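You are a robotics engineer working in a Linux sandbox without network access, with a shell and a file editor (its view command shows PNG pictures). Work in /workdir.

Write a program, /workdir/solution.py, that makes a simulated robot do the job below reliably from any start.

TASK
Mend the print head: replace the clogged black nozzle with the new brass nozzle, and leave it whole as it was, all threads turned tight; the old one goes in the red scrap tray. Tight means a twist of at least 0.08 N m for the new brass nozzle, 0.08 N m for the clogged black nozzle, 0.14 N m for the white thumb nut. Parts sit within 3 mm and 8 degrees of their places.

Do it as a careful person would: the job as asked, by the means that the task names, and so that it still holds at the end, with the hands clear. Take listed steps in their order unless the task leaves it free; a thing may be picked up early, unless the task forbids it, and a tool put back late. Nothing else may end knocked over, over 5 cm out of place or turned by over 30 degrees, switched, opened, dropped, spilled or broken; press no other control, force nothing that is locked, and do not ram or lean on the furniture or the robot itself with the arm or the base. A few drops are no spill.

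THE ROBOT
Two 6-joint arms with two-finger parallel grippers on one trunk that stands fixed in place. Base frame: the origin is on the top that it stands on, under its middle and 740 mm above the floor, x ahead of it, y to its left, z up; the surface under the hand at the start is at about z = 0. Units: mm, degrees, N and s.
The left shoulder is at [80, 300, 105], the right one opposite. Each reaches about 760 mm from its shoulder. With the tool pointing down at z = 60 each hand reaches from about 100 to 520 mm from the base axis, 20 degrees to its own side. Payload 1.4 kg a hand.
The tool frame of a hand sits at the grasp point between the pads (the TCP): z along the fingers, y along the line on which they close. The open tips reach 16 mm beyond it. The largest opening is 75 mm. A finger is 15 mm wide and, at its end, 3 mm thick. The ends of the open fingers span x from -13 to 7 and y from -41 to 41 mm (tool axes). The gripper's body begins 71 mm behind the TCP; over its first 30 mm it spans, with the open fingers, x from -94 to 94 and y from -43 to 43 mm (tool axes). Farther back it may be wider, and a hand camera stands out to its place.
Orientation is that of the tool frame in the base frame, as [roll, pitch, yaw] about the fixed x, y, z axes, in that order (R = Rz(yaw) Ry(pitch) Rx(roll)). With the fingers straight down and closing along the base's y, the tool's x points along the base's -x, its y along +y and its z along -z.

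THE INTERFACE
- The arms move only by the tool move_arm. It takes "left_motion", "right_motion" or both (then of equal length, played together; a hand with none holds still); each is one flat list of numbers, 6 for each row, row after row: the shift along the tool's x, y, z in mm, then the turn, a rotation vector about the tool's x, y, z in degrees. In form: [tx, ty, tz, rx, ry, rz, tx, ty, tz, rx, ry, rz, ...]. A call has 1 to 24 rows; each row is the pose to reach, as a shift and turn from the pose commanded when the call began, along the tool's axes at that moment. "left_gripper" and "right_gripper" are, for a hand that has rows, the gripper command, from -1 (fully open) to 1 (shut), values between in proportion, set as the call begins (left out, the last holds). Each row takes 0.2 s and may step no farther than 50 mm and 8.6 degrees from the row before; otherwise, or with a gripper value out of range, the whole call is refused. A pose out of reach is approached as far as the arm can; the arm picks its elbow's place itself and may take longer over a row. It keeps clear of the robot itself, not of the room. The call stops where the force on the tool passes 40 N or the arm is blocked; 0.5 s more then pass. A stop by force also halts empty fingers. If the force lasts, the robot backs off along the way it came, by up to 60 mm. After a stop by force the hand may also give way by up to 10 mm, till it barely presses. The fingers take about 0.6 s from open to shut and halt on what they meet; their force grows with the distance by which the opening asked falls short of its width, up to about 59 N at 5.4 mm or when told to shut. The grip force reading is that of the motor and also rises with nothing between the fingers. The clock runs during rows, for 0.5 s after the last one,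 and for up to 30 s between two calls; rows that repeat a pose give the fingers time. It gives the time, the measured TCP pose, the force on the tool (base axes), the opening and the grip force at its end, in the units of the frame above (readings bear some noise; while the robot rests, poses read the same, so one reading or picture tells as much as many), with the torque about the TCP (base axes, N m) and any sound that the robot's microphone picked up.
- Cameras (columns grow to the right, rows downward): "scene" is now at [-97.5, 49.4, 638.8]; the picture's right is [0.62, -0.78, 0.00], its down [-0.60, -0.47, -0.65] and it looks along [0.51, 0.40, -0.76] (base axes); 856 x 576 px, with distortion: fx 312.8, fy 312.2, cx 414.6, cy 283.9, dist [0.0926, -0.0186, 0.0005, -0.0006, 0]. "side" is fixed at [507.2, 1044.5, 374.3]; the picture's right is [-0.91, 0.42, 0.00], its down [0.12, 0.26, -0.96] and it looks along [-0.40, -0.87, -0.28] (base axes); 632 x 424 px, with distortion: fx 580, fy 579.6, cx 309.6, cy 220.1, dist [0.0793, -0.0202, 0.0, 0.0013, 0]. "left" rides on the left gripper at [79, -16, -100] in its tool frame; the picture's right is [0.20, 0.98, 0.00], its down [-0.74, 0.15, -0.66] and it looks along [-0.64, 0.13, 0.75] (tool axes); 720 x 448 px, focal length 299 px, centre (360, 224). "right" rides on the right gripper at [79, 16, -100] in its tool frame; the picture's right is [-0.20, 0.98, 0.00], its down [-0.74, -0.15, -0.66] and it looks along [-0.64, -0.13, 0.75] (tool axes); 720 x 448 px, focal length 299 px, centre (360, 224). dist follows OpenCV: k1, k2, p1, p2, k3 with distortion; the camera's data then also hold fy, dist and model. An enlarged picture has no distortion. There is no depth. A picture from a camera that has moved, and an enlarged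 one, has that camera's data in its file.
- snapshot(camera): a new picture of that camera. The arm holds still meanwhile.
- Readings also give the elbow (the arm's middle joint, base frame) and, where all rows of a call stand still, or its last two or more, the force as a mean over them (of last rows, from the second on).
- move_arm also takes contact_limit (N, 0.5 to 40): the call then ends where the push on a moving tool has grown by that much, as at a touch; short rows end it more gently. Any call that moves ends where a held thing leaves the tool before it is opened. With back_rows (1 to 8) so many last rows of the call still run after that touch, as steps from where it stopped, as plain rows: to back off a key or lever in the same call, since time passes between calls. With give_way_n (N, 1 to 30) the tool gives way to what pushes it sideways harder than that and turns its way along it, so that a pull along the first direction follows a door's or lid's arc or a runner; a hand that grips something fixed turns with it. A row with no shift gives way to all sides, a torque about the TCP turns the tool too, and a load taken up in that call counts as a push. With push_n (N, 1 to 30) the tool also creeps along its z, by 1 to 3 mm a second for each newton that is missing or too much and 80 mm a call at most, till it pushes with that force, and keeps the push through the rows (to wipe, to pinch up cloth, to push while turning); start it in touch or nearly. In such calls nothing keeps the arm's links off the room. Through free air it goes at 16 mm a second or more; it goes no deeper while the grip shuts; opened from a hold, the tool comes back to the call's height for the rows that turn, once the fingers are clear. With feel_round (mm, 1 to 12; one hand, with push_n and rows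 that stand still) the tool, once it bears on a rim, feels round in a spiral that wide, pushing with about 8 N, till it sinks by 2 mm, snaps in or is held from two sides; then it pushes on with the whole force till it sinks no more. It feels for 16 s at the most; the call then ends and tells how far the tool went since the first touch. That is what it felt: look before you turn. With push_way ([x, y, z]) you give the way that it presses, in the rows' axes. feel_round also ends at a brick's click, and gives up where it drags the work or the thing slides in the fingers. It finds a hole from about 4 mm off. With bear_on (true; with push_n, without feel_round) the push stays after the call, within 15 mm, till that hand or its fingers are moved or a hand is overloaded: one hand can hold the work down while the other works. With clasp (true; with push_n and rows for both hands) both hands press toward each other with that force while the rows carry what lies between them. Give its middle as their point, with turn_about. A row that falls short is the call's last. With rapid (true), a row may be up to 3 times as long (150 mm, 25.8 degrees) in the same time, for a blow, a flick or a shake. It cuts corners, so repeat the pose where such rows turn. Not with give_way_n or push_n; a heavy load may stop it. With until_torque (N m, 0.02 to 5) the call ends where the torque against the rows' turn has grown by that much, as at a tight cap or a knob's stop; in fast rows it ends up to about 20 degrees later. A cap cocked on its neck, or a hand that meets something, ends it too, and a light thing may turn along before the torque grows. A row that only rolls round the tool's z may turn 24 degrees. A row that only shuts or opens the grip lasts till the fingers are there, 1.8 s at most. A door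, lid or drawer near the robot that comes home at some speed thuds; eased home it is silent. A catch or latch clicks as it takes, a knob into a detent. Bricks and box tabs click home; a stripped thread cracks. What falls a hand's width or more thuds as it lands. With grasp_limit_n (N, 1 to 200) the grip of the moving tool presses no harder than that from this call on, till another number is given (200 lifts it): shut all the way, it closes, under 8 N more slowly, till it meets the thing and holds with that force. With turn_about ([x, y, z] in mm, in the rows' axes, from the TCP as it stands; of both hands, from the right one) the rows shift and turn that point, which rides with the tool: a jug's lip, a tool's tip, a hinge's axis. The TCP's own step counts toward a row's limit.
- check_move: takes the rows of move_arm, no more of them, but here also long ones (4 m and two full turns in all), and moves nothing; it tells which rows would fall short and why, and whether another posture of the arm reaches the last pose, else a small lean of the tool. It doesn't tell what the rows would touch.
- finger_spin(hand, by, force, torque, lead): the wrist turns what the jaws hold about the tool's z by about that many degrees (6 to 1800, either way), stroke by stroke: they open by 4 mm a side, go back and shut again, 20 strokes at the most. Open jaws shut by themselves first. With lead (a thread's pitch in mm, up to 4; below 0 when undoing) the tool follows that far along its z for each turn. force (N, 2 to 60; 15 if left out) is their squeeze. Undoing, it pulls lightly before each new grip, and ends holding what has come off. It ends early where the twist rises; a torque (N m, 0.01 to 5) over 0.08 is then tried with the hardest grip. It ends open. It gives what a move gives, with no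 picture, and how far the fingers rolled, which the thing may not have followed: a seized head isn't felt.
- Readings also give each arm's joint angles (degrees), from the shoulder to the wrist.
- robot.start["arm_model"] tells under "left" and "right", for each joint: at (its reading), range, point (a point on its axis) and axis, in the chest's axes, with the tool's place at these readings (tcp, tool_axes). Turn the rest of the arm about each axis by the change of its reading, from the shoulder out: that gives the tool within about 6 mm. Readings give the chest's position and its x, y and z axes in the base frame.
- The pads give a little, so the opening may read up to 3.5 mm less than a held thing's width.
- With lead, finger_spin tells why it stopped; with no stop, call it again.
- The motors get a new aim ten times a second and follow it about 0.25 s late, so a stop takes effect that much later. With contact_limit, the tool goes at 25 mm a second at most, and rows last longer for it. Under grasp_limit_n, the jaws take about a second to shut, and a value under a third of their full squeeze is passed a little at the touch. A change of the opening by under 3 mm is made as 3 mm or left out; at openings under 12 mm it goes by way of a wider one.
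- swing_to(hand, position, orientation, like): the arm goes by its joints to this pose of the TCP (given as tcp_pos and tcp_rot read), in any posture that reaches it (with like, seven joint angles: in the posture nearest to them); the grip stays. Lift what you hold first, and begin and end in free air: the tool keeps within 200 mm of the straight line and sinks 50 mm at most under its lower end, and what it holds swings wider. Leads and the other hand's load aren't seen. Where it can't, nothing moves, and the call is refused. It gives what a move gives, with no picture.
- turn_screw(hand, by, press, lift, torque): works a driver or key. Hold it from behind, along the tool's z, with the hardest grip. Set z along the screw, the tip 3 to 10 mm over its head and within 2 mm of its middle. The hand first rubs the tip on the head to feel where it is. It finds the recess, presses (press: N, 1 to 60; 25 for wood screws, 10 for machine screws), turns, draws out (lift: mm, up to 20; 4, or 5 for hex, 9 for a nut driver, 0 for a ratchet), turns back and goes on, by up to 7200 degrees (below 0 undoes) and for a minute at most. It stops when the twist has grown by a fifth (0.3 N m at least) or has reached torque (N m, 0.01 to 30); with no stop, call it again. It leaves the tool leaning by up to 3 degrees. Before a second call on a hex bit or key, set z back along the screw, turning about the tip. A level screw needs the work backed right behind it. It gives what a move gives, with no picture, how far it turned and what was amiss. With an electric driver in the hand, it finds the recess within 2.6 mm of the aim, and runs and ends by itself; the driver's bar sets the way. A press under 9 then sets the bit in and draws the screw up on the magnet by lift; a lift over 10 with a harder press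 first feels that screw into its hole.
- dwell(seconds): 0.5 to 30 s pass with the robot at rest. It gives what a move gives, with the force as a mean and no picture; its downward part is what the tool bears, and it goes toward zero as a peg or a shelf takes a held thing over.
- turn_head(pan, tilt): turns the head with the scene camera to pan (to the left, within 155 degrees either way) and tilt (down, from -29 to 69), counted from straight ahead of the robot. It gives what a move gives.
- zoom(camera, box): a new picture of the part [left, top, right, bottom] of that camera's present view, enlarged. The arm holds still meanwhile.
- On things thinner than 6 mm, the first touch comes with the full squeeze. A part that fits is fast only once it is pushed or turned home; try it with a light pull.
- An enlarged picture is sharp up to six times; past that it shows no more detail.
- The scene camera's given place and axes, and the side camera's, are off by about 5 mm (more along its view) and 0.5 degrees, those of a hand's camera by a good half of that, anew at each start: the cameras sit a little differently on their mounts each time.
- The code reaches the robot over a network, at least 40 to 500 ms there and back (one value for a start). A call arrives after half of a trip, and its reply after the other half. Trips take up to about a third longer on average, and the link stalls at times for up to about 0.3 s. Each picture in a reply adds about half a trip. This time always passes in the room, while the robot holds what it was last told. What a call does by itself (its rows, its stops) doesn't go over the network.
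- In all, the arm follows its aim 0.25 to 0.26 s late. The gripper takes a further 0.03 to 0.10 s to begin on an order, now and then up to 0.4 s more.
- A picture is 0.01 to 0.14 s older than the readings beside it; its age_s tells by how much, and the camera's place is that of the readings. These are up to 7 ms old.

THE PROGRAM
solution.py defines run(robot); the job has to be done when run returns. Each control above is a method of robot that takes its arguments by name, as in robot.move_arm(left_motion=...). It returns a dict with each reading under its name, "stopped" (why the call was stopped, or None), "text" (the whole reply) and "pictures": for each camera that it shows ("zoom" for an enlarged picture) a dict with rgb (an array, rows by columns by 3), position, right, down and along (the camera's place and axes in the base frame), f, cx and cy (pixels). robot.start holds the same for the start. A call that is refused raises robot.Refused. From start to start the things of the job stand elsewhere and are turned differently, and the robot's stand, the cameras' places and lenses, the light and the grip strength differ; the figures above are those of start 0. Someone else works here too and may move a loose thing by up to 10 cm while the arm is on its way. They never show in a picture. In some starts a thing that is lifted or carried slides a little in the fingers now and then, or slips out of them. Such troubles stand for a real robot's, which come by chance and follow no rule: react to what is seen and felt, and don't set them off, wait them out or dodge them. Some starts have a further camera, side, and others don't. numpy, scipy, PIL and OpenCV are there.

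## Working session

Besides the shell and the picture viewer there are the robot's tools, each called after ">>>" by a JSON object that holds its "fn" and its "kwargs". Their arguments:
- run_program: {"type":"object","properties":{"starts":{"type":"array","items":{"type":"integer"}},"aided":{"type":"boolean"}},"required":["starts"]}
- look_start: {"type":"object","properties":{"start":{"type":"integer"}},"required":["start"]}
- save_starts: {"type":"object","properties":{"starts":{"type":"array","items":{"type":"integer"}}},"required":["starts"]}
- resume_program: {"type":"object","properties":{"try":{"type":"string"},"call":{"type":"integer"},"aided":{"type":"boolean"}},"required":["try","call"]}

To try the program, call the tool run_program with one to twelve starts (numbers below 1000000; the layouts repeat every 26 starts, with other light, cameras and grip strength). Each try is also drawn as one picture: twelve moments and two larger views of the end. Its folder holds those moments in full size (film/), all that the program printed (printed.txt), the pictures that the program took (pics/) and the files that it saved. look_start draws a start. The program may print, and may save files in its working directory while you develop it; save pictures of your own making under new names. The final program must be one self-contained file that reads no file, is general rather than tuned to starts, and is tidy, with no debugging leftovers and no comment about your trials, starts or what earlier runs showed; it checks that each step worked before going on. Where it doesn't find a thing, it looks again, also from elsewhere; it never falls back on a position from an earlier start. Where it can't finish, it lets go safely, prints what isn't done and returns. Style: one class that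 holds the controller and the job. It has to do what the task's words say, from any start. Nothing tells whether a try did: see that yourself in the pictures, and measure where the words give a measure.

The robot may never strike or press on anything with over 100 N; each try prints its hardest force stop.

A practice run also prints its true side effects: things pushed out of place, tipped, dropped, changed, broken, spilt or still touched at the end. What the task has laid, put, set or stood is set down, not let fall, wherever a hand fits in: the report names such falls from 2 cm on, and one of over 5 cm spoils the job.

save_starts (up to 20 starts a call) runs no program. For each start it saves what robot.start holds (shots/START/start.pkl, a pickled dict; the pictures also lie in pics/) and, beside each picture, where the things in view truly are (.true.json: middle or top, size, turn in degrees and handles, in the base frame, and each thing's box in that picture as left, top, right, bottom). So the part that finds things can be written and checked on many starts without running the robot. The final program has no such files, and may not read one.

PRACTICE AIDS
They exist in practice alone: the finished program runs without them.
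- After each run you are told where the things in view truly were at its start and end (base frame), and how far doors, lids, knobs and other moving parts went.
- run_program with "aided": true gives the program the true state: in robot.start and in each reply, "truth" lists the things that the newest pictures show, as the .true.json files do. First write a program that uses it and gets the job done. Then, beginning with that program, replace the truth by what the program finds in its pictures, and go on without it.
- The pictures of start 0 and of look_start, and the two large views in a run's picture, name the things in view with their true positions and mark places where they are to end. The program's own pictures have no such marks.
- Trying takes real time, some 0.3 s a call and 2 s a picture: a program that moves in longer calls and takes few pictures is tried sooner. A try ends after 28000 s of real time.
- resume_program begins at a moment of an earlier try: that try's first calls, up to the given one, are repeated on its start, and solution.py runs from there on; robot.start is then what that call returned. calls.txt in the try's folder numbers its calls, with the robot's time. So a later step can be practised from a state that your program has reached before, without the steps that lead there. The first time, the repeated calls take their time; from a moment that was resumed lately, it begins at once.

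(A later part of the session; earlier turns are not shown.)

```bash
cd /workdir && cat src/c_vision.py
```

```text
# ---------------------------------------------------------------- fitting shapes to pictures

def camera_pose(picture):
    axes = np.c_[picture["right"], picture["down"], picture["along"]]
    return pose(picture["position"], Rotation.from_matrix(axes).as_matrix())


def pixels(picture, points):
    """Where points in the camera's frame show."""
    x = points[..., :2] / np.maximum(points[..., 2:], 1.0)
    if "dist" in picture:
        r = np.minimum((x * x).sum(-1, keepdims=True), 4.0)
        x = x * (1 + picture["dist"][0] * r + picture["dist"][1] * r * r)
    return x * [picture["f"], picture.get("fy", picture["f"])] + [picture["cx"], picture["cy"]]


def first_hits(things, rays):
    """Depth, normal and tone where rays meet things, given as (solids, pose in the camera)."""
    depth, normal = np.full(len(rays), np.inf), np.zeros((len(rays), 3))
    tone = np.tile(np.log(np.array(GREY) + 10.0), (len(rays), 1))
    for solids, T in things:
        eye, ways = inverse(T)[:3, 3], rays @ T[:3, :3]
        for s in solids:
            centre = s.centre - eye
            near = np.flatnonzero(centre @ centre - (ways @ centre) ** 2 < s.radius ** 2)
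            if len(near):
                slope = ways[near] @ s.planes[:, :3].T + 1e-12
                t = -(s.planes[:, :3] @ eye + s.planes[:, 3]) / slope
                entries = np.where(slope < 0, t, -np.inf)
                entry = entries.max(1)
                hit = (entry > 0) & (entry < np.minimum(np.where(slope >= 0, t, np.inf).min(1), depth[near]))
                i = near[hit]
                depth[i], tone[i] = entry[hit], s.tone
                normal[i] = s.planes[entries[hit].argmax(1), :3] @ T[:3, :3].T
    return depth, normal, tone


def outline(picture, solids, T, others=(), count=1400):
    """Points on the visible edges of the solids, with the change of colour expected across each."""
    eye, solids_used = inverse(T)[:3, 3], [s for s in solids if s.weight > 0]
    a, b, n1, n2 = np.concatenate([s.edges for s in solids_used]).transpose(1, 0, 2)
    owner = np.concatenate([np.full(len(s.edges), k) for k, s in enumerate(solids) if s.weight > 0])
    front1, front2 = ((eye - a) * n1).sum(1) > 0, ((eye - a) * n2).sum(1) > 0
    shows = (front1 != front2) | (front1 & ((n1 * n2).sum(1) < 0.8))
    run = np.r_[0, np.cumsum(np.linalg.norm(b - a, axis=1) * shows)]
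    at = (np.arange(count) + 0.5) * run[-1] / count
    i = np.searchsorted(run, at) - 1
    points = a[i] + (b - a)[i] * ((at - run[i]) / np.diff(run)[i])[:, None]
    X = carry(T, points)
    uv, ray, distance = pixels(picture, X), unit(X), np.linalg.norm(X, axis=1)
    along = unit(b - a)[i] @ T[:3, :3].T
    across = unit(np.cross(along, ray))
    gap = across * np.maximum(1.5 / picture["f"], 0.25 / distance)[:, None]
    things = [(solids, T), *others]
    (d0, _, _), (d1, m1, t1), (d2, m2, t2) = (first_hits(things, unit(ray + k * gap)) for k in (0, 1, -1))
    step = t1 - t2
    seamless = (np.abs(step).sum(1) < 1e-6) & ((m1 * m2).sum(1) > 0.9) & (np.maximum(d1, d2) < distance + 1)
    keep = ((X[:, 2] > 20) & (uv > 4).all(1) & (uv < np.array(picture["rgb"].shape[1::-1]) - 5).all(1)
            & (d0 > distance - 0.3) & (np.minimum(d1, d2) > distance - 4) & ~seamless
            & (np.abs((along * ray).sum(1)) < 0.97))
    tangent, normal = unit(pixels(picture, X + 0.1 * along) - uv), pixels(picture, X + 0.1 * across) - uv
    normal = unit(normal - tangent * (normal * tangent).sum(1, keepdims=True))
    step = step - 0.5 * step.mean(1, keepdims=True)
    contrast = np.linalg.norm(step, axis=1)
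    signed = contrast > 0.25
    weight = np.array([s.weight for s in solids])[owner[i]] * np.where(signed, 1, 0.6)
    return Bag(points=points[keep], normal=normal[keep], signed=signed[keep], contrast=contrast[keep],
               way=np.where(signed[:, None], unit(step), 3 ** -0.5)[keep], weight=weight[keep],
               owner=owner[i][keep])


def tones(picture, blur):
    """Logarithmic colours, in which brightness counts half as much as hue."""
    if ("tones", blur) not in picture:
        tone = np.log(cv2.GaussianBlur(picture["rgb"].astype(np.float32), (0, 0), blur) + 10)
        picture["tones", blur] = tone - 0.5 * tone.mean(2, keepdims=True)
    return picture["tones", blur]


def sample(image, uv):
    return cv2.remap(image, (uv - 0.5).astype(np.float32), None, cv2.INTER_LINEAR,
                     borderMode=cv2.BORDER_REPLICATE)


def edge_motion(picture, edges, T):
    """The edge points' pixels, and how far each moves along its normal when T is nudged."""
    X = carry(T, edges.points)
    uv = pixels(picture, X)
    G = np.stack([((pixels(picture, X + 0.05 * T[:3, k]) - uv) * edges.normal).sum(1) / 0.05
                  for k in range(3)], 1)
    return uv, np.c_[G, np.cross(edges.points, G)]


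def nearest_edges(picture, edges, uv, reach):
    """How far along its normal each point finds a matching edge, and how clear that is."""
    blur, steps = 1.0 if reach < 8 else 2.0, np.arange(-reach - 2, reach + 3)
    line = uv[:, None] + steps[:, None] * edges.normal[:, None]
    aside = 1.5 * blur * edges.normal[:, None, ::-1] * [-1, 1]
    tone = sum(sample(tones(picture, blur), line + k * aside) for k in (-1, 0, 1)) / 3
    g = ((tone[:, 2:] - tone[:, :-2]) * edges.way[:, None]).sum(2) * 1.25 * np.hypot(blur, 1)
    g = np.where(edges.signed[:, None], np.maximum(g, 0), np.abs(g))
    middle, steps, full = g[:, 1:-1], steps[2:-2], np.where(edges.signed, 0.25 * edges.contrast, 0.05)
    peak = (middle >= g[:, :-2]) & (middle > g[:, 2:])
    k = (peak * middle / (middle + full[:, None]) * np.exp(-0.5 * (steps / (0.6 * reach)) ** 2)).argmax(1)
    i = np.arange(len(k))
    a, b, c = g[i, k], g[i, k + 1], g[i, k + 2]
    miss = steps[k] + np.clip(0.5 * (a - c) / np.minimum(a - 2 * b + c, -1e-9), -0.5, 0.5)
    return miss, peak[i, k] * b ** 2 / (b ** 2 + full ** 2)


def refine(picture, solids, T, guess, cov, others=(), reaches=(10, 6, 4, 3, 3), count=1400):
    """Pulls the pose T onto the picture's edges; score is the share of the edges that are found."""
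    prior = np.linalg.inv(cov)
    for n, reach in enumerate(reaches):
        if n % 2 == 0:
            edges = outline(picture, solids, T, others, count)
        if len(edges.points) < 30:
            return Bag(pose=T, info=np.zeros((6, 6)), score=0.0, edges=edges, found=np.zeros(len(edges.points)))
        uv, J = edge_motion(picture, edges, T)
        miss, clear = nearest_edges(picture, edges, uv, reach)
        step, scale = np.zeros(6), max(0.35 * reach, 0.8)
        for _ in range(5):
            w = edges.weight * clear / (1 + ((miss - J @ step) / scale) ** 2) ** 2
            w = w * min(1, 60 / len(miss)) / scale ** 2
            info = (J.T * w) @ J
            step = np.linalg.solve(info + prior, (J.T * w) @ miss - prior @ offset(guess, T))
        T = nudge(T, step)
    found = clear * np.exp(-0.5 * ((miss - J @ step) / 1.5) ** 2)
    return Bag(pose=T, info=info, score=found @ edges.weight / edges.weight.sum(), edges=edges, found=found)


def search(picture, solids, guess, cov, others=(), seed=0, tries=1500):
    """Coarse to fine random search among the poses that cov allows."""
    random, mean, width, prior = np.random.default_rng(seed), np.zeros(6), cov, np.linalg.inv(cov)
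    for _ in range(8):
        edges = outline(picture, solids, nudge(guess, mean), others, 400)
        if len(edges.points) < 10:
            break
        J = edge_motion(picture, edges, nudge(guess, mean))[1]
        doubt = np.sqrt(((J @ width) * J).sum(1).mean())
        if doubt < 2:
            break
        blur = float(np.clip(2 ** np.round(np.log2(doubt / 4)), 1, 8))
        steps = mean + random.standard_normal((tries, 6)) @ np.linalg.cholesky(width).T
        steps[0] = mean
        uv = pixels(picture, carry(guess, edges.points @ turn(steps[:, 3:]).transpose(0, 2, 1) + steps[:, None, :3]))
        tone, aside = tones(picture, blur), 1.2 * blur * edges.normal
        g = ((sample(tone, uv + aside) - sample(tone, uv - aside)) * edges.way).sum(2)
        g = np.where(edges.signed, g, 0.4 * np.abs(g)) / (np.abs(g) + np.where(edges.signed, 0.5 * edges.contrast, 0.15))
        score = g @ edges.weight / edges.weight.sum() - 0.002 * ((steps @ prior) * steps).sum(1)
        best = steps[np.argsort(-score)[:tries // 30]]
        share = np.linspace(2, 0.2, len(best)) / (1.1 * len(best))
        mean = share @ best
        width = 1.3 * ((best - mean).T * share) @ (best - mean) + 0.05 * width
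    return nudge(guess, mean)


def track(picture, solids, guess, cov, others=()):
    """The best fit of the solids near the guessed pose (in the camera's frame)."""
    starts = [guess] + [search(picture, solids, guess, cov, others, seed) for seed in (0, 1)]
    return max((refine(picture, solids, T, guess, cov, others) for T in starts), key=lambda fit: fit.score)


def contrast_share(picture, fit):
    """The share of a fit's outline that has the expected colours a millimetre to either side."""
    edges, X = fit.edges, carry(fit.pose, fit.edges.points)
    if len(X) < 30:
        return 0.0
    uv, aside = pixels(picture, X)[None], edges.normal * np.maximum(1.1 * picture["f"] / X[:, 2:], 3)
    step = ((sample(tones(picture, 1.0), uv + aside) - sample(tones(picture, 1.0), uv - aside))[0] * edges.way).sum(1)
    weight = edges.weight * edges.signed
    return np.clip(step / (0.3 * edges.contrast + 1e-6), 0, 1) @ weight / max(weight.sum(), 1)


def recognise(picture, solids, guesses, others=()):
    """The best fit of the solids from rough guesses, given as (pose, covariance, how likely it is)."""
    small = {**{key: picture[key] / 4 for key in ("f", "cx", "cy")},
             "rgb": cv2.resize(picture["rgb"], None, fx=0.25, fy=0.25, interpolation=cv2.INTER_AREA)}
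    rough = [(refine(small, solids, T, T, cov, others, (9, 6, 4, 3), 300), cov, odds) for T, cov, odds in guesses]
    rough.sort(key=lambda guess: -guess[0].score * guess[2] * min(1, len(guess[0].found) / 80))
    fits = []
    for start, cov, odds in rough[:4]:
        fit = track(picture, solids, start.pose, cov / 4, others)
        fit.score = (fit.score * odds + contrast_share(picture, fit)) / 2 * min(1, len(fit.found) / 350)
        fits.append(fit)
    return max(fits, key=lambda fit: fit.score)


def blobs(picture, colour):
    """Patches of about this colour, as (ray in the camera's frame, solid angle, how well the colour matches)."""
    tone, size = tones(picture, 0.8), picture["rgb"].shape[1::-1]
    ground = {"rgb": cv2.resize(cv2.medianBlur(picture["rgb"][::8, ::8].copy(), 31), size)}
    want = np.log((np.array(colour) + 10.0) / (np.array(GREY) + 10.0))
    tone = tone - tones(ground, 4)
    if np.ptp(want) > 0.5:
        want, tone = want - want.mean(), tone - tone.mean(2, keepdims=True)
    else:
        want = want / 2
    along = tone @ unit(want)
    match = (along - 1.5 * np.linalg.norm(tone - along[..., None] * unit(want), axis=2)) / np.linalg.norm(want)
    _, labels, stats, centres = cv2.connectedComponentsWithStats((match > 0.3).astype(np.uint8))
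    found = []
    for k in np.flatnonzero(stats[1:, 4] >= 6) + 1:
        ray = np.array([0.0, 0.0, 1.0])
        for _ in range(6):
            ray[:2] += (centres[k] + 0.5 - pixels(picture, 100 * ray)) / picture["f"] * 0.9
        found.append((unit(ray), stats[k, 4] / picture["f"] ** 2 * unit(ray)[2] ** 3, match[labels == k].mean()))
    return found


def unhidden(picture, balls):
    """A mask of the pixels that none of the balls (in the base frame) can hide."""
    mask, X = np.ones(picture["rgb"].shape[:2], np.float32), carry(inverse(camera_pose(picture)), balls[:, :3])
    for x, (u, v), radius in zip(X, pixels(picture, X), balls[:, 3]):
        if x[2] > radius + 15:
            cv2.circle(mask, (int(u), int(v)), int(picture["f"] * radius / x[2] / unit(x)[2] ** 0.5), 0, -1)
    mask[[0, -1]] = mask[:, [0, -1]] = 0
    return mask


def find_leaflet(pictures, head, balls):
    """Searches behind the print head for the leaflet's print; gives its pose and the weight of the evidence."""
    across, up = np.meshgrid(np.arange(-200, 201, 20), np.arange(290, 0, -20))
    face, ink = np.c_[across.ravel(), -97 + 0.51 * up.ravel(), 0.86 * up.ravel()], LEAFLET_PRINT.ravel()

    def evidence(places):
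        turns = head[:3, :3] @ turn(places[:, 2:] * UP)
        points = face @ turns.transpose(0, 2, 1) + carry(head, places * [1, 1, 0])[:, None]
        total = 0
        for picture in pictures:
            X = carry(inverse(camera_pose(picture)), points)
            uv, blur = pixels(picture, X), 6 * picture["f"] / max(np.linalg.norm(X.mean((0, 1))), 200)
            facing = ((picture["position"] - points[:, 0]) * (turns @ [0, -0.86, 0.51])).sum(1) > 20
            w = sample(unhidden(picture, balls), uv) * (X[..., 2] > 50) * facing[:, None] + 1e-6
            grey = sample(cv2.GaussianBlur(picture["rgb"].mean(2).astype(np.float32), (0, 0), blur), uv)
            a, b = (v - (w * v).sum(1, keepdims=True) / w.sum(1, keepdims=True) for v in (grey, ink))
            match = (w * a * b).sum(1) / np.sqrt((w * (a * a + 20)).sum(1) * (w * b * b).sum(1))
            total = total + w.sum(1) * np.maximum(match, 0) ** 4
        return total

    places = np.array(list(product(range(-200, 251, 14), range(130, 381, 14), np.arange(-30, 31, 5) * DEG)))
    for step in (5, 2):
        best = places[np.argsort(-evidence(places))[:6]]
        places = (best[:, None] + np.array(list(product(range(-2, 3), repeat=3))) * [step, step, step / 200]).reshape(-1, 3)
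    weights = evidence(places)
    x, y, yaw = places[weights.argmax()]
    return head @ upright((x, y, 0), yaw), weights.max()
```

```bash
cd /workdir && cat src/e_core.py
```

```text
# ---------------------------------------------------------------- the parts of the job

# colour, area: the patch that a thing makes in a picture. tilts: how it can lie, the way to set it down first.
THINGS = {
    "thumb nut": Bag(shape=NUT, round=True, colour=WHITE, area=450, tilts=(0, 90, 180)),
    "fan duct": Bag(shape=DUCT, round=False, colour=ORANGE, area=1400, tilts=(-13.5, 180)),
    "heater sock": Bag(shape=SOCK, round=True, colour=BLUE, area=800, tilts=(0, 90, 180)),
    "old nozzle": Bag(shape=OLD_NOZZLE, round=True, colour=SOOT, area=300, tilts=(90, 0, 60, 123)),
    "new nozzle": Bag(shape=NEW_NOZZLE, round=True, colour=BRASS, area=300, tilts=(90, 0, 60, 123)),
    "tray": Bag(shape=TRAY, round=False, colour=RED, area=8500, tilts=(0,)),
    "stand": Bag(shape=STAND, round=False, colour=GREEN, area=2400, tilts=(0,)),
    "leaflet": Bag(shape=LEAFLET)}
SHAPES = {name: thing.shape for name, thing in THINGS.items()}

# seat: where a part belongs on the head. width, depth: how it is gripped. stems: thinner ends that can be gripped.
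# clear, inside, entry: heights over the seat at which it is just free, safely entered, and as deep as it drops.
# tight: the twist that its thread needs.
NOZZLE = Bag(seat=pose(85 * UP), width=18, depth=13, clear=11, inside=7.5, entry=3.5, tight=0.08,
             stems=((1, 7.8), (-1, 6)), length=33)
PARTS = {
    "thumb nut": Bag(seat=pose(STUD + 106.5 * UP), width=22, depth=9.5,
                     clear=9, inside=7.3, entry=5.5, tight=0.14, stems=()),
    "fan duct": Bag(seat=pose(STUD + 90 * UP), width=34, depth=9, clear=25, inside=3, entry=0, tight=None, stems=()),
    "heater sock": Bag(seat=pose(85 * UP), width=28, depth=8, clear=36, inside=8, entry=2, tight=None, stems=()),
    "old nozzle": NOZZLE, "new nozzle": NOZZLE}
PITCH, ROLL, HOVER, TRAVEL, SQUEEZE = 1.0, 105 * DEG, 25.0, 62.0, 30.0

# Parts of the estimate: the joints' constant errors, their play, the hand camera's seat, the print head.
BIAS, PLAY, MOUNT, PLACE = slice(0, 6), slice(6, 12), slice(12, 18), slice(18, 24)
PLAY_SIZE = np.array([0.15, 0.12, 0.12, 0.3, 0.3, 0.4]) * DEG
LAG = np.array([0.1, 0.12, 0.15, 0.4, 0.5, 0.6]) * DEG


def resting(name, tilt):
    """The pose of a thing that lies on the table at this tilt, with its middle over the origin."""
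    R = turn([0, tilt * DEG, 0])
    points = np.vstack([s.points for s in SHAPES[name]]) @ R.T
    middle = 0 if THINGS[name].round else (points[:, 0].min() + points[:, 0].max()) / 2
    return pose((-middle, 0, -points[:, 2].min()), R)


def is_upright(in_hand):
    """Whether a part so held can stand upright with the hand and its camera above it."""
    return in_hand[2, 2] < -0.5 and in_hand[0, 2] > -0.5


class Mishap(Exception):
    """A step did not work."""


class PrintHeadMender:
    def __init__(self, robot):
        self.robot = robot
        self.start = robot.start
        self.reading = robot.start
        self.random = np.random.default_rng(0)
        self.fitted = {"old nozzle": 0.0, "heater sock": 0.0, "fan duct": 0.0, "thumb nut": 0.0}
        self.loose, self.littered, self.shunned = {}, [], []
        self.hand = self.held = self.in_hand = self.gripped = None
        self.held_width = 0.0
        self.troubles = (Mishap, robot.Refused, np.linalg.LinAlgError)

    # ------------------------------------------------------------ readings and the estimate

    def choose_hand(self, head):
        self.hand, other = ("left", "right") if head[1, 3] > 0 else ("right", "left")
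        self.arm, idle = arm_model(self.start, self.hand), arm_model(self.start, other)
        self.idle = np.vstack([arm_balls(idle, links(idle, idle.zero)), (*carry(idle.tool, (-10, 0, -70)), 105)])
        self.lens = self.start["pictures"][self.hand]
        self.mount_read = inverse(self.read_pose(self.start)) @ camera_pose(self.lens)
        self.head_guess = head
        self.state = np.zeros(24)
        self.cov = np.diag(np.r_[np.array([1.2, 1.2, 1.2, 2.5, 2.5, 2.5]) * DEG, PLAY_SIZE,
                                 [2.6] * 3, [0.4 * DEG] * 3, 7, 7, 0.3, 0.1 * DEG, 0.1 * DEG, 3 * DEG] ** 2)
        self.q = self.arm.zero
        self.note_pose(self.read_pose(self.reading))
        self.aim, self.aim_doubt, self.touching = self.q, 0.5, False

    def read(self, name):
        return np.array(self.reading[f"{self.hand}_{name}"])

    def read_pose(self, reply):
        axes = Rotation.from_euler("xyz", reply[f"{self.hand}_tcp_rot"], degrees=True).as_matrix()
        return pose(reply[f"{self.hand}_tcp_pos"], axes)

    def note_pose(self, tool):
        """Takes a pose as the motors read it; the further a joint went, the less its error is known."""
        angles = self.read("joint angles")[JOINTS] * self.arm.signs * DEG
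        q = joints_for(self.arm, tool, angles)
        q = angles if q is None else q
        travel = np.abs(q - self.q)
        keep = np.ones(24)
        keep[PLAY] = np.exp(-0.1 - travel / (2 * DEG))
        self.state *= keep
        self.cov *= np.outer(keep, keep)
        self.cov[PLAY, PLAY] += np.diag(PLAY_SIZE ** 2 * (1 - keep[PLAY] ** 2))
        self.cov[BIAS, BIAS] += np.diag((0.3 * DEG) ** 2 * travel * [0.2, 1, 1, 1, 0.5, 0.2])
        self.q = q

    def call(self, control, **arguments):
        reply = getattr(self.robot, control)(**arguments)
        if "left_tcp_pos" in reply and self.hand:
            self.reading = reply
            self.note_pose(self.read_pose(reply))
        return reply

    def error(self):
        return self.state[BIAS] + self.state[PLAY]

    def tool(self, state=None):
        state = self.state if state is None else state
        return forward(self.arm, self.q + state[BIAS] + state[PLAY])

    def mount(self, state=None):
        return nudge(self.mount_read, (self.state if state is None else state)[MOUNT])

    def eye(self, state=None):
        return self.tool(state) @ self.mount(state)

    def head(self, state=None):
        return nudge(self.head_guess, (self.state if state is None else state)[PLACE])

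    def seat(self, name, height=0.0):
        return shifted(self.head() @ PARTS[name].seat, UP * height)

    def where(self, name):
        if name == self.held:
            return self.tool() @ self.in_hand
        return self.seat(name, self.fitted[name]) if name in self.fitted else self.loose[name]

    def head_solids(self, but=None):
        return HEAD + [moved(s, shifted(PARTS[name].seat, UP * height))
                       for name, height in self.fitted.items() if name != but for s in SHAPES[name]]

    def things(self, but=None):
        """What stands on the table, as (solids, pose)."""
        return [(self.head_solids(but), self.head())] + [(SHAPES[n], T) for n, T in self.loose.items() if n != but]

    # ------------------------------------------------------------ looking with the hand camera

    def zoom(self, camera, lens, X, margin):
        """An enlarged picture of a camera that takes in the points X, given in its frame."""
        size = np.array(lens["rgb"].shape[1::-1])
        uv = np.clip(pixels(lens, X), 0, size)
        half = (np.ptp(uv, axis=0) / 2 + margin * lens["f"] / max(X[:, 2].mean(), 50)) / size
        half = np.clip(half.max(), 0.09, 0.49) * size
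        middle = np.clip((uv.min(0) + uv.max(0)) / 2, half, size - half)
        corners = [int(v) for v in np.r_[middle - half, middle + half]]
        return self.call("zoom", camera=camera, box=corners)["pictures"]["zoom"]

    def snapshot(self, camera):
        return self.call("snapshot", camera=camera)["pictures"][camera]

    def picture(self, points, margin=10.0):
        picture = self.zoom(self.hand, self.lens, carry(inverse(self.eye()), np.atleast_2d(points)), margin)
        self.note_pose(camera_pose(picture) @ inverse(self.mount_read))
        return picture

    def in_view(self, but=None):
        """All that the hand camera may see, as (solids, pose in the camera)."""
        things = [(fingers(self.read("grip_width")), self.tool())] + self.things(but)[but == "head":]
        if self.held not in (None, but):
            things.append((SHAPES[self.held], self.where(self.held)))
        return [(solids, inverse(self.eye()) @ T) for solids, T in things]

    def measure(self, picture, solids, predict, own_cov, others, least=0.35):
        """Fits the solids near predict(state), their pose in the camera, and learns from a good fit."""
        guess = predict(self.state)
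        H = np.stack([offset(guess, predict(self.state + 1e-5 * e)) / 1e-5 for e in np.eye(24)], 1)
        cov = H @ self.cov @ H.T + own_cov
        fit = track(picture, solids, guess, 2 * cov + spread(0.5, 0.3), others)
        fit.good = fit.score >= least
        if fit.good:
            seen = refine(picture, solids, fit.pose, guess, cov, others, (3, 3))
            gain = np.linalg.inv(cov)
            miss = gain @ offset(guess, seen.pose)
            gain = gain - gain @ np.linalg.inv(gain + seen.info) @ gain
            self.state = self.state + self.cov @ H.T @ miss
            self.cov = self.cov - self.cov @ H.T @ gain @ H @ self.cov
            fit.pose = seen.pose
        return fit

    def see_fingers(self):
        opening = float(self.read("grip_width"))
        corners = [(0, y * (opening / 2 + 8), z) for y in (-1, 1) for z in (16, -22)]
        return self.measure(self.picture(carry(self.tool(), corners), 6), fingers(opening),
                            lambda state: inverse(self.mount(state)), spread(0.1, 0.1), ()).good

    def see_head(self):
        """Takes a picture of the print head and brings the estimate up to date; gives the picture."""
        corners = [(x, y, 30) for x in (-30, 60) for y in (-25, 25)] + [(-20, 0, 110), (55, 0, 115)]
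        points = carry(self.head(), corners)
        picture = self.picture(np.vstack([points, self.tool()[:3, 3]]) if self.held else points, 14)
        fit = self.measure(picture, self.head_solids(), lambda state: inverse(self.eye(state)) @ self.head(state),
                           spread(0.05, 0.05), self.in_view("head"))
        if not fit.good:
            self.cov[BIAS, BIAS] += np.eye(6) * (0.7 * DEG) ** 2
            raise Mishap("the print head is not seen where it should be")
        return picture

    def doubt(self, name, T, mm, degrees):
        """The covariance of a thing's pose T from deviations in the outer axes; a round thing's spin is left out."""
        cov = within(spread(mm, degrees), T)
        if THINGS[name].round:
            cov[5], cov[:, 5], cov[5, 5] = 0, 0, 1e-10
        return cov

    def see_fitted(self, name, doubt=2.0, least=0.25):
        """Measures how high a part on the print head stands over its seat; tells whether it is there."""
        picture, T = self.see_head(), self.where(name)
        fit = track(picture, SHAPES[name], inverse(self.eye()) @ T,
                    self.doubt(name, T, (0.3, 0.3, doubt), 1.0), self.in_view(name))
        self.note_fit(picture, fit)
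        if fit.score >= least:
            self.fitted[name] = (self.eye() @ fit.pose - self.seat(name))[2, 3]
        return fit.score >= least

    def see_held(self, picture=None):
        """Measures how the part lies in the fingers, where it may have slid."""
        name = self.held
        picture = picture or self.picture(self.where(name)[:3, 3], 45 if name == "fan duct" else 28)

        def fit_near(T, mm, degrees):
            return track(picture, SHAPES[name], inverse(self.mount()) @ T,
                         self.doubt(name, T, (mm, 0.4, mm), (1.5, degrees, 1.5)), self.in_view(name))

        fit, slid = fit_near(self.gripped, 2, 4), fit_near(self.in_hand, 4, 12)
        if slid.score > max(fit.score + 0.08, 0.35):
            fit, self.gripped = slid, self.mount() @ slid.pose
        self.note_fit(picture, fit)
        if fit.score < 0.2:
            raise Mishap(f"the {name} is not seen in the fingers")
        self.in_hand = self.mount() @ fit.pose

    def see_loose(self, name, mm=4.0, degrees=8.0):
        """Measures a thing that lies near where it was last seen; tells whether it is there."""
        T = self.loose[name]
        picture = self.picture(carry(T, np.vstack([s.points for s in SHAPES[name]])), 14 + 2 * mm)
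        fit = self.measure(picture, SHAPES[name], lambda state: inverse(self.eye(state)) @ T,
                           self.doubt(name, T, (mm, mm, 0.5), (1, 1, degrees)), self.in_view(name))
        if fit.good:
            step = offset(T, self.eye() @ fit.pose).reshape(2, 3) @ T[:3, :3].T
            self.loose[name] = pose(T[:3, 3] + step[0] * [1, 1, 0], turn(step[1] * UP) @ T[:3, :3])
        return fit.good

    def see(self, name):
        if not (self.see_fitted(name) if name in self.fitted else self.see_loose(name)):
            raise Mishap(f"the {name} is no longer where it was")

    def note_fit(self, picture, fit):
        pass

    # ------------------------------------------------------------ keeping clear of things

    def room(self, opening=None, but=None, load=True):
        """A function that tells how far the arm and its load keep from all else at given joint angles."""
        fences = [s.fence @ inverse(T) for solids, T in self.things(but) + [(TRUNK, np.eye(4))] for s in solids]
        fences.append(np.array([[0, 0, 1.0, 0]]))
        planes, starts = np.vstack(fences), np.cumsum([0] + [len(f) for f in fences[:-1]])
        hand = hand_balls(self.read("grip_width") if opening is None else opening, self.mount()[:3, 3])
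        if self.held and load:
            points = carry(self.in_hand, np.vstack([s.points[::1 + len(s.points) // 24] for s in SHAPES[self.held]]))
            hand = np.vstack([hand, np.c_[points, np.zeros(len(points))]])

        def gap(q):
            frames = links(self.arm, q)
            limbs = arm_balls(self.arm, frames)
            balls = np.vstack([np.c_[carry(frames[-1] @ self.arm.tool, hand[:, :3]), hand[:, 3]], limbs[2:]])
            gaps = np.maximum.reduceat(balls[:, :3] @ planes[:, :3].T + planes[:, 3], starts, axis=1)
            return min((gaps - balls[:, 3:]).min(), ball_gap(balls, self.idle),
                       ball_gap(balls[:len(hand)], limbs[:7]) + 10)
        return gap

    def leeway(self, q):
        """How far the joints are from their limits, in degrees."""
        return -90 if q is None else ((self.arm.limits + self.error() - q) * [[-1], [1]]).min() / DEG

    def best(self, choices, gap, hover=0.0):
        """Of (cost, tool pose, ...) choices, the cheapest that the arm reaches with room to spare, or None.
        Postures like those in which the present step has gone wrong cost more."""
        rated = []
        for choice in sorted(choices, key=lambda choice: choice[0]):
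            if rated and choice[0] >= min(rating for rating, _ in rated):
                break
            low = posture(self.arm, choice[1])
            if self.leeway(low) > 3 and gap(low) > -0.5:
                high = joints_for(self.arm, lifted(choice[1], hover), low)
                if self.leeway(high) > 0 and gap(high) > 0:
                    spare = min(self.leeway(low), self.leeway(high) + 3)
                    doubt = sum(3 * np.exp(-((low - q) ** 2).sum() / (35 * DEG) ** 2) for q in self.shunned)
                    rated.append((choice[0] + 3 / (1 + gap(low)) + 8 / (1 + gap(high)) + 8 / spare + doubt, choice))
        return min(rated, key=lambda rating: rating[0])[1] if rated else None

    def route(self, goal):
        """Corners of a way in joint angles from here to goal that keeps clear of things."""
        here, gap = self.q + self.error(), self.room()
        ends = [(q, gap(q)) for q in (here, goal)]

        def length(a, b):
            return np.linalg.norm((b - a) * [350, 350, 350, 200, 200, 80])

        def is_free(corners):
            for a, b in zip(corners, corners[1:]):
                t = 0.0
                while t < 1:
                    q = a + t * (b - a)
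                    spare = gap(q) - min(18, *(g - 1.5 + 0.06 * length(q, end) for end, g in ends))
                    if spare < 0:
                        return False
                    t += (spare + 4) / max(length(a, b), 1)
            return True

        ways = [[here, goal]]
        for width in np.linspace(0.1, 0.8, 1500):
            shares = np.sort(self.random.random(self.random.integers(1, 3)))[:, None]
            swerve = width * self.random.normal(size=6) * [0.5, 1, 1, 0.7, 0.5, 0.5]
            corners = here + shares * (goal - here) + swerve + 0.4 * width * self.random.normal(size=(len(shares), 6))
            ways.append([here, *np.clip(corners, *(self.arm.limits + self.error() + [[0.02], [-0.02]])), goal])
        for way in sorted(ways, key=lambda way: sum(map(length, way, way[1:]))):
            if is_free(way):
                return [(length(a, b), a, b) for a, b in zip(way, way[1:])]
        raise Mishap("no free way for the arm is found")

    # ------------------------------------------------------------ moving

    def send(self, aims, grip=None, **options):
        """Gives the arm these joint aims, a row each; tells whether it went through without a stop."""
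        most, queue = np.array([48, 8.3 * DEG]) * (3 if options.get("rapid") else 1), []
        for a, b in zip([self.aim, *aims], aims):
            step = np.linalg.norm(offset(forward(self.arm, a), forward(self.arm, b)).reshape(2, 3), axis=1)
            queue += list(np.linspace(a, b, int((step / most).max()) + 2)[1:])
        if grip is not None:
            options[f"{self.hand}_gripper"] = float(np.clip(1 - grip / 37.5, -1, 1))
        for k in range(0, len(queue), 24):
            rows = [offset(forward(self.arm, self.aim), forward(self.arm, q)) for q in queue[k:k + 24]]
            options[f"{self.hand}_motion"] = [float(v) for row in rows for v in np.r_[row[:3], row[3:] / DEG]]
            reply = self.call("move_arm", **options)
            stopped, self.aim = reply["stopped"] or "would meet the robot" in reply["text"], queue[k:k + 24][-1]
            if stopped:
                self.aim, self.aim_doubt = self.q, 10.0
            if self.held and ("left the tool" in str(stopped) or self.read("grip_width") < 0.58 * self.held_width):
                name = self.held
                self.loose[name], self.held = self.where(name), None
                raise Mishap(f"the {name} slipped out of the fingers")
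            if stopped:
                return False
        return True

    def follow(self, path, **options):
        """Takes the true joints along path, aiming ahead of each by what its friction holds back."""
        last, lead, aims = self.q, np.clip(self.aim - self.q, -LAG, LAG), []
        for q in np.array(path) - self.error():
            lead, last = np.clip(lead + 3 * (q - last), -LAG, LAG), q
            aims.append(q + lead)
        done = self.send(aims, **options)
        if done and not self.touching:
            share = self.aim_doubt / (self.aim_doubt + 1)
            self.aim = self.aim + share * (self.q + lead - self.aim)
            self.aim_doubt = (1 - share) * self.aim_doubt + 0.1
        return done

    def joints(self, target, near=None):
        """The true joint angles for a tool pose."""
        q = posture(self.arm, target) if near is None else joints_for(self.arm, target, near)
        if q is None:
            raise Mishap("a pose is out of the arm's reach")
        return q

    def go(self, target):
        """Travels to a tool pose, round whatever is in the way."""
        goal = np.clip(self.joints(target), *(self.arm.limits + self.error() + [[0.01], [-0.01]]))
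        path = []
        for length, a, b in self.route(goal):
            t = np.linspace(0, 1, int(max(length / 32, np.abs(b - a).max() / (6 * DEG))) + 4)[1:, None]
            path += list(a + (t - 0.1 * np.sin(2 * np.pi * t)) * (b - a))
        if not self.follow(path):
            raise Mishap("the arm was stopped on its way")

    def go_over(self, target, height):
        """Travels to a pose at least this high over target and, where there is room, too high to meet anything loose."""
        high = lifted(target, max(height, TRAVEL - target[2, 3]))
        self.go(high if self.best([(0, high)], self.room()) else lifted(target, height))

    def move(self, target, pace=25.0, turning=7.0, **options):
        """Takes the tool straight to target, in steps of pace mm and turning degrees at most."""
        here, a, b = self.tool(), self.q + self.error(), self.joints(target)
        swing = max(np.abs(b - a).max(), np.linalg.norm(offset(here, target)[3:]))
        n = int(np.ceil(max(np.linalg.norm(target[:3, 3] - here[:3, 3]) / pace, swing / (turning * DEG), 1)))
        return self.follow([self.joints(pose((here + t * (target - here))[:3, 3], forward(self.arm, q)[:3, :3]), q)
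                            for t in np.arange(1, n + 1) / n for q in [a + t * (b - a)]], **options)

    def aimed(self):
        return forward(self.arm, self.aim + self.error())

    def steer(self, poses, **options):
        """Aims the true tool at the poses, a row each, with no allowance for friction."""
        aims = [self.joints(T, self.aim + self.error()) - self.error() for T in poses]
        return self.send(list(np.clip(aims, *(self.arm.limits + [[0.005], [-0.005]]))), **options)

    def sink(self, depth, pace=1.5, up=UP, **options):
        """Lowers the aim in a straight line, or raises it."""
        start, n = self.aimed(), int(abs(depth) / pace) + 1
        return self.steer([shifted(start, -up * depth * k / n) for k in range(1, n + 1)], **options)

    def rise(self):
        """Lifts the hand well clear of what is under it."""
        height = self.tool()[2, 3]
        if height < 135:
            self.sink(-max(min(HOVER, 145 - height), TRAVEL - height), 5)
        self.touching = False

    def line_up(self, goal, look, mm):
        """Comes down to goal() again and again, always the same way so that friction repeats itself,
        and takes out the error that look() shows."""
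        for _ in range(6):
            aimed = goal() @ inverse(self.tool()) @ self.aimed()
            aside = unit(np.cross(UP, aimed[:3, 3] - self.arm.points[0]))
            self.steer([shifted(aimed, UP * h + aside * a) for h, a in
                        ((7, 1), (7, 2.5), (5.6, 2), (4.2, 1.2), (2.8, 0.4), (1.4, 0), (0, 0))])
            look()
            miss = (goal() - self.tool())[:3, 3]
            if np.linalg.norm(miss[:2]) < mm and abs(miss[2]) < 2 * mm:
                break

    def set_grip(self, opening, force=None):
        return self.send([self.aim], opening, **({} if force is None else {"grasp_limit_n": force}))
```

```bash
cd /workdir && cat src/f_find.py
```

```text
    # ------------------------------------------------------------ finding things

    def overviews(self):
        """Pictures of the table from the cameras as they stand, and then with the robot's head turned."""
        for camera in sorted(self.start["pictures"], key=lambda camera: camera != "scene"):
            yield camera, self.snapshot(camera)
        for tilt, pan in product((60, 40), (0, 45, -45, 90, -90)):
            self.call("turn_head", pan=pan, tilt=tilt)
            yield "scene", self.snapshot("scene")

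    def patches(self, name, view, eye, height):
        """Rays on which a picture shows a patch like the thing at that height within reach, the likeliest first."""
        rated = []
        for ray, size, match in blobs(view, THINGS[name].colour):
            ray = eye[:3, :3] @ ray
            distance = (eye[2, 3] - height) / max(-ray[2], 1e-3)
            if np.linalg.norm(eye[:2, 3] + distance * ray[:2] - [100, 0]) < 800:
                rated.append((abs(np.log(size * distance ** 2 / THINGS[name].area)) - 2 * min(match, 1), ray))
        return [ray for cost, ray in sorted(rated, key=lambda rating: rating[0]) if cost < 1]

    def find_head(self):
        """Finds the print head by its orange fan duct."""
        for camera, view in self.overviews():
            eye = camera_pose(view)
            for ray in self.patches("fan duct", view, eye, 95)[:5]:
                point = eye[:3, 3] + ray * (95 - eye[2, 3]) / ray[2]
                picture = self.zoom(camera, view, carry(inverse(eye), [point, point * [1, 1, 0]]), 75)
                fit = recognise(picture, self.head_solids(), [
                    (inverse(camera_pose(picture)) @ upright(point * [1, 1, 0], yaw) @ pose((-17, 0, 0)),
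                     spread((10, 10, 6), (1, 1, 8)), 1) for yaw in np.arange(0, 360, 15) * DEG])
                self.note_fit(picture, fit)
                if fit.score > 0.55:
                    head = camera_pose(picture) @ fit.pose
                    return flattened(shifted(head, ray * head[2, 3] / -ray[2]))
        raise Mishap("the print head is not found")

    def see_leaflet(self, views):
        """Finds the leaflet in these pictures, or else in further ones."""
        balls = np.vstack([self.idle, robot_balls(self.arm, self.q, 75, self.mount()[:3, 3])])
        for _, view in self.overviews():
            views = views + [view]
            leaflet, evidence = find_leaflet(views, self.head(), balls)
            if evidence > 60:
                self.loose["leaflet"] = leaflet
                return

    def look_at(self, point, height, side=None):
        """Takes the hand to where its camera has the point in view, from the given side if it can."""
        side = heading(self.tool()[:3, 0]) if side is None else side
        choices = []
        for yaw, lean in product(np.arange(0, 360, 15) * DEG, np.array([0, 12, 24, -15]) * DEG):
            T = pointing_down(point, yaw) @ pose(axes=turn([0, -lean, 0]))
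            back = unit(T[:3, :3] @ self.mount()[:3, 3]) + 0.2 * UP
            choices.append((3 * angle_between(level(yaw), level(side)) + 4 * abs(lean),
                            shifted(T, back * (height - point[2]) / back[2])))
        gap = self.room()
        choice = self.best(choices, lambda q: gap(q) - 15)
        if choice:
            self.go(choice[1])
        return bool(choice)

    def calibrate(self):
        """Learns the errors of the arm and its camera by looking at the fingers and, from three sides, the print head."""
        self.set_grip(75)
        self.see_fingers()
        views = 0
        for side in np.array([0, 70, -70, 35, -35, 105, -105, 0]) * DEG:
            middle = carry(self.head(), (15, 0, 70))
            with suppress(*self.troubles):
                if self.look_at(middle, 155, heading(self.arm.points[0] - middle) + side):
                    self.see_head()
                    views += 1
            if views == 3:
                return
        raise Mishap("the hand camera does not show the print head")

    def landing(self, eye, ray, height, but):
        """The point on a ray that lies this high over the table or over a top that stands on it."""
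        low = pose(eye - height * UP)
        depth, normal, _ = first_hits([(solids, inverse(low) @ T) for solids, T in self.things(but)], ray[None])
        return eye + ray * (depth[0] if normal[0, 2] > 0.9 else low[2, 3] / -ray[2])

    def hints(self, name, view, eye):
        """Rays on which a picture may show a loose thing, leaving out those that end high on the side of a known one."""
        rays = np.reshape(self.patches(name, view, eye, 12), (-1, 3))
        known = self.things() + [(fingers(self.read("grip_width")), self.tool())]
        depth, normal, _ = first_hits([(solids, shifted(T, -eye[:3, 3])) for solids, T in known], rays)
        return list(rays[(eye[2, 3] + depth * rays[:, 2] < 30) | (normal[:, 2] > 0.9)])

    def spot(self, name, last):
        """Searches the hand camera's view for a loose thing, however it lies; tells whether it is found."""
        eye, thing = self.eye(), THINGS[name]
        rays = self.hints(name, self.snapshot(self.hand), eye)[:4]
        if last is not None and angle_between(last - eye[:3, 3], eye[:3, 2]) < 35 * DEG:
            rays.insert(1, unit(last * [1, 1, 0] + 12 * UP - eye[:3, 3]))
        for ray in rays:
            size, guesses = np.sqrt(thing.area), []
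            for tilt in thing.tilts:
                rest = resting(name, tilt)
                place = self.landing(eye[:3, 3], ray, max(rest[2, 3], 12), name) - max(rest[2, 3], 12) * UP
                for yaw in range(0, 360, 360 if thing.round and tilt % 180 == 0 else 20):
                    T = upright(place, yaw * DEG) @ rest
                    guesses.append((inverse(eye) @ T, self.doubt(name, T, (size / 6, size / 6, 2), (4, 4, 12)),
                                    0.85 if tilt == 180 else 1))
            picture = self.picture(place + 12 * UP, 22 + 0.7 * size)
            fit = recognise(picture, thing.shape, guesses, self.in_view(name))
            self.note_fit(picture, fit)
            T = self.settled(name, eye @ fit.pose)
            if fit.score > (0.5 if self.in_tray(T) else 0.585):
                self.loose[name] = T
                return True
        return False

    def settled(self, name, T):
        """A pose seen by the hand camera, slid along the line of sight until the thing rests on something."""
        eye = self.eye()[:3, 3]
        for up in (resting(name, tilt)[2, :3] for tilt in THINGS[name].tilts):
            if angle_between(up, T[2, :3]) < 6 * DEG:
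                T = T @ pose(axes=turn(np.cross(up, T[2, :3])))
        height = -(np.vstack([s.points for s in SHAPES[name]]) @ T[2, :3]).min()
        return pose(self.landing(eye, unit(T[:3, 3] - eye), height, name), T[:3, :3])

    def in_tray(self, T):
        return "tray" in self.loose and (np.abs(inverse(self.loose["tray"]) @ T)[:3, 3] < (52, 37, 28)).all()

    def is_bare(self, point, radius):
        """Whether the hand camera sees plain table round the point."""
        across = np.arange(-radius, radius + 1, 2.0)
        grid = np.dstack(np.meshgrid(across, across, 0))
        picture = self.picture(point + grid[::len(across) - 1, ::len(across) - 1].reshape(-1, 3), 5)
        X = carry(inverse(self.eye()), point + grid)
        free = np.isinf(first_hits(self.in_view(), unit(X).reshape(-1, 3))[0]).reshape(X.shape[:2])
        free = (cv2.erode(free.astype(np.uint8), np.ones((7, 7))) > 0) & (np.linalg.norm(grid, axis=2) < radius)
        change = np.linalg.norm(np.concatenate(np.gradient(sample(tones(picture, 2), pixels(picture, X)), axis=(0, 1)), 2), axis=2)
        self.note_bare(picture, change[free])
        return (change[free] > 0.12).sum() < 12

    def note_bare(self, picture, change):
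        pass

    def places_to_look(self, name, last):
        """Where a thing was last, where the robot's head sees its colour, and then the table all over."""
        if last is not None:
            yield last, None
        view = self.snapshot("scene")
        for ray in self.hints(name, view, camera_pose(view))[:2]:
            yield self.landing(np.array(view["position"]), ray, 10, name), None
        for side in () if last is None else (90, -90, 0):
            yield last, heading(self.arm.points[0] - last) + side * DEG
        sweep = [(0, -70), (180, -60), (180, 90), (0, 90), (-200, 90), (-200, -60), (-330, 20), (330, 20)]
        for side, (x, y) in product((None, 90, -90), sweep):
            point = carry(self.head(), (x, y, 10))
            yield point, side and heading(self.arm.points[0] - point) + side * DEG

    def locate(self, name):
        """Finds a loose thing, looking from elsewhere if the hand camera does not show it from here."""
        before = self.loose.pop(name, None)
        last = None if before is None else before[:3, 3]
        if self.spot(name, last):
            return
        for point, side in self.places_to_look(name, last):
            with suppress(*self.troubles):
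                if self.look_at(point, 140, side) and self.spot(name, last):
                    return
        if before is not None:
            self.loose[name] = before
        raise Mishap(f"the {name} is not found")

    def survey(self):
        """Finds all that the job needs, and what the hand has to keep clear of."""
        self.choose_hand(self.find_head())
        self.see_leaflet([self.start["pictures"][hand] for hand in ("left", "right")])
        self.calibrate()
        self.locate("new nozzle")
        with suppress(Mishap):
            self.locate("stand")
        self.locate("tray")
```

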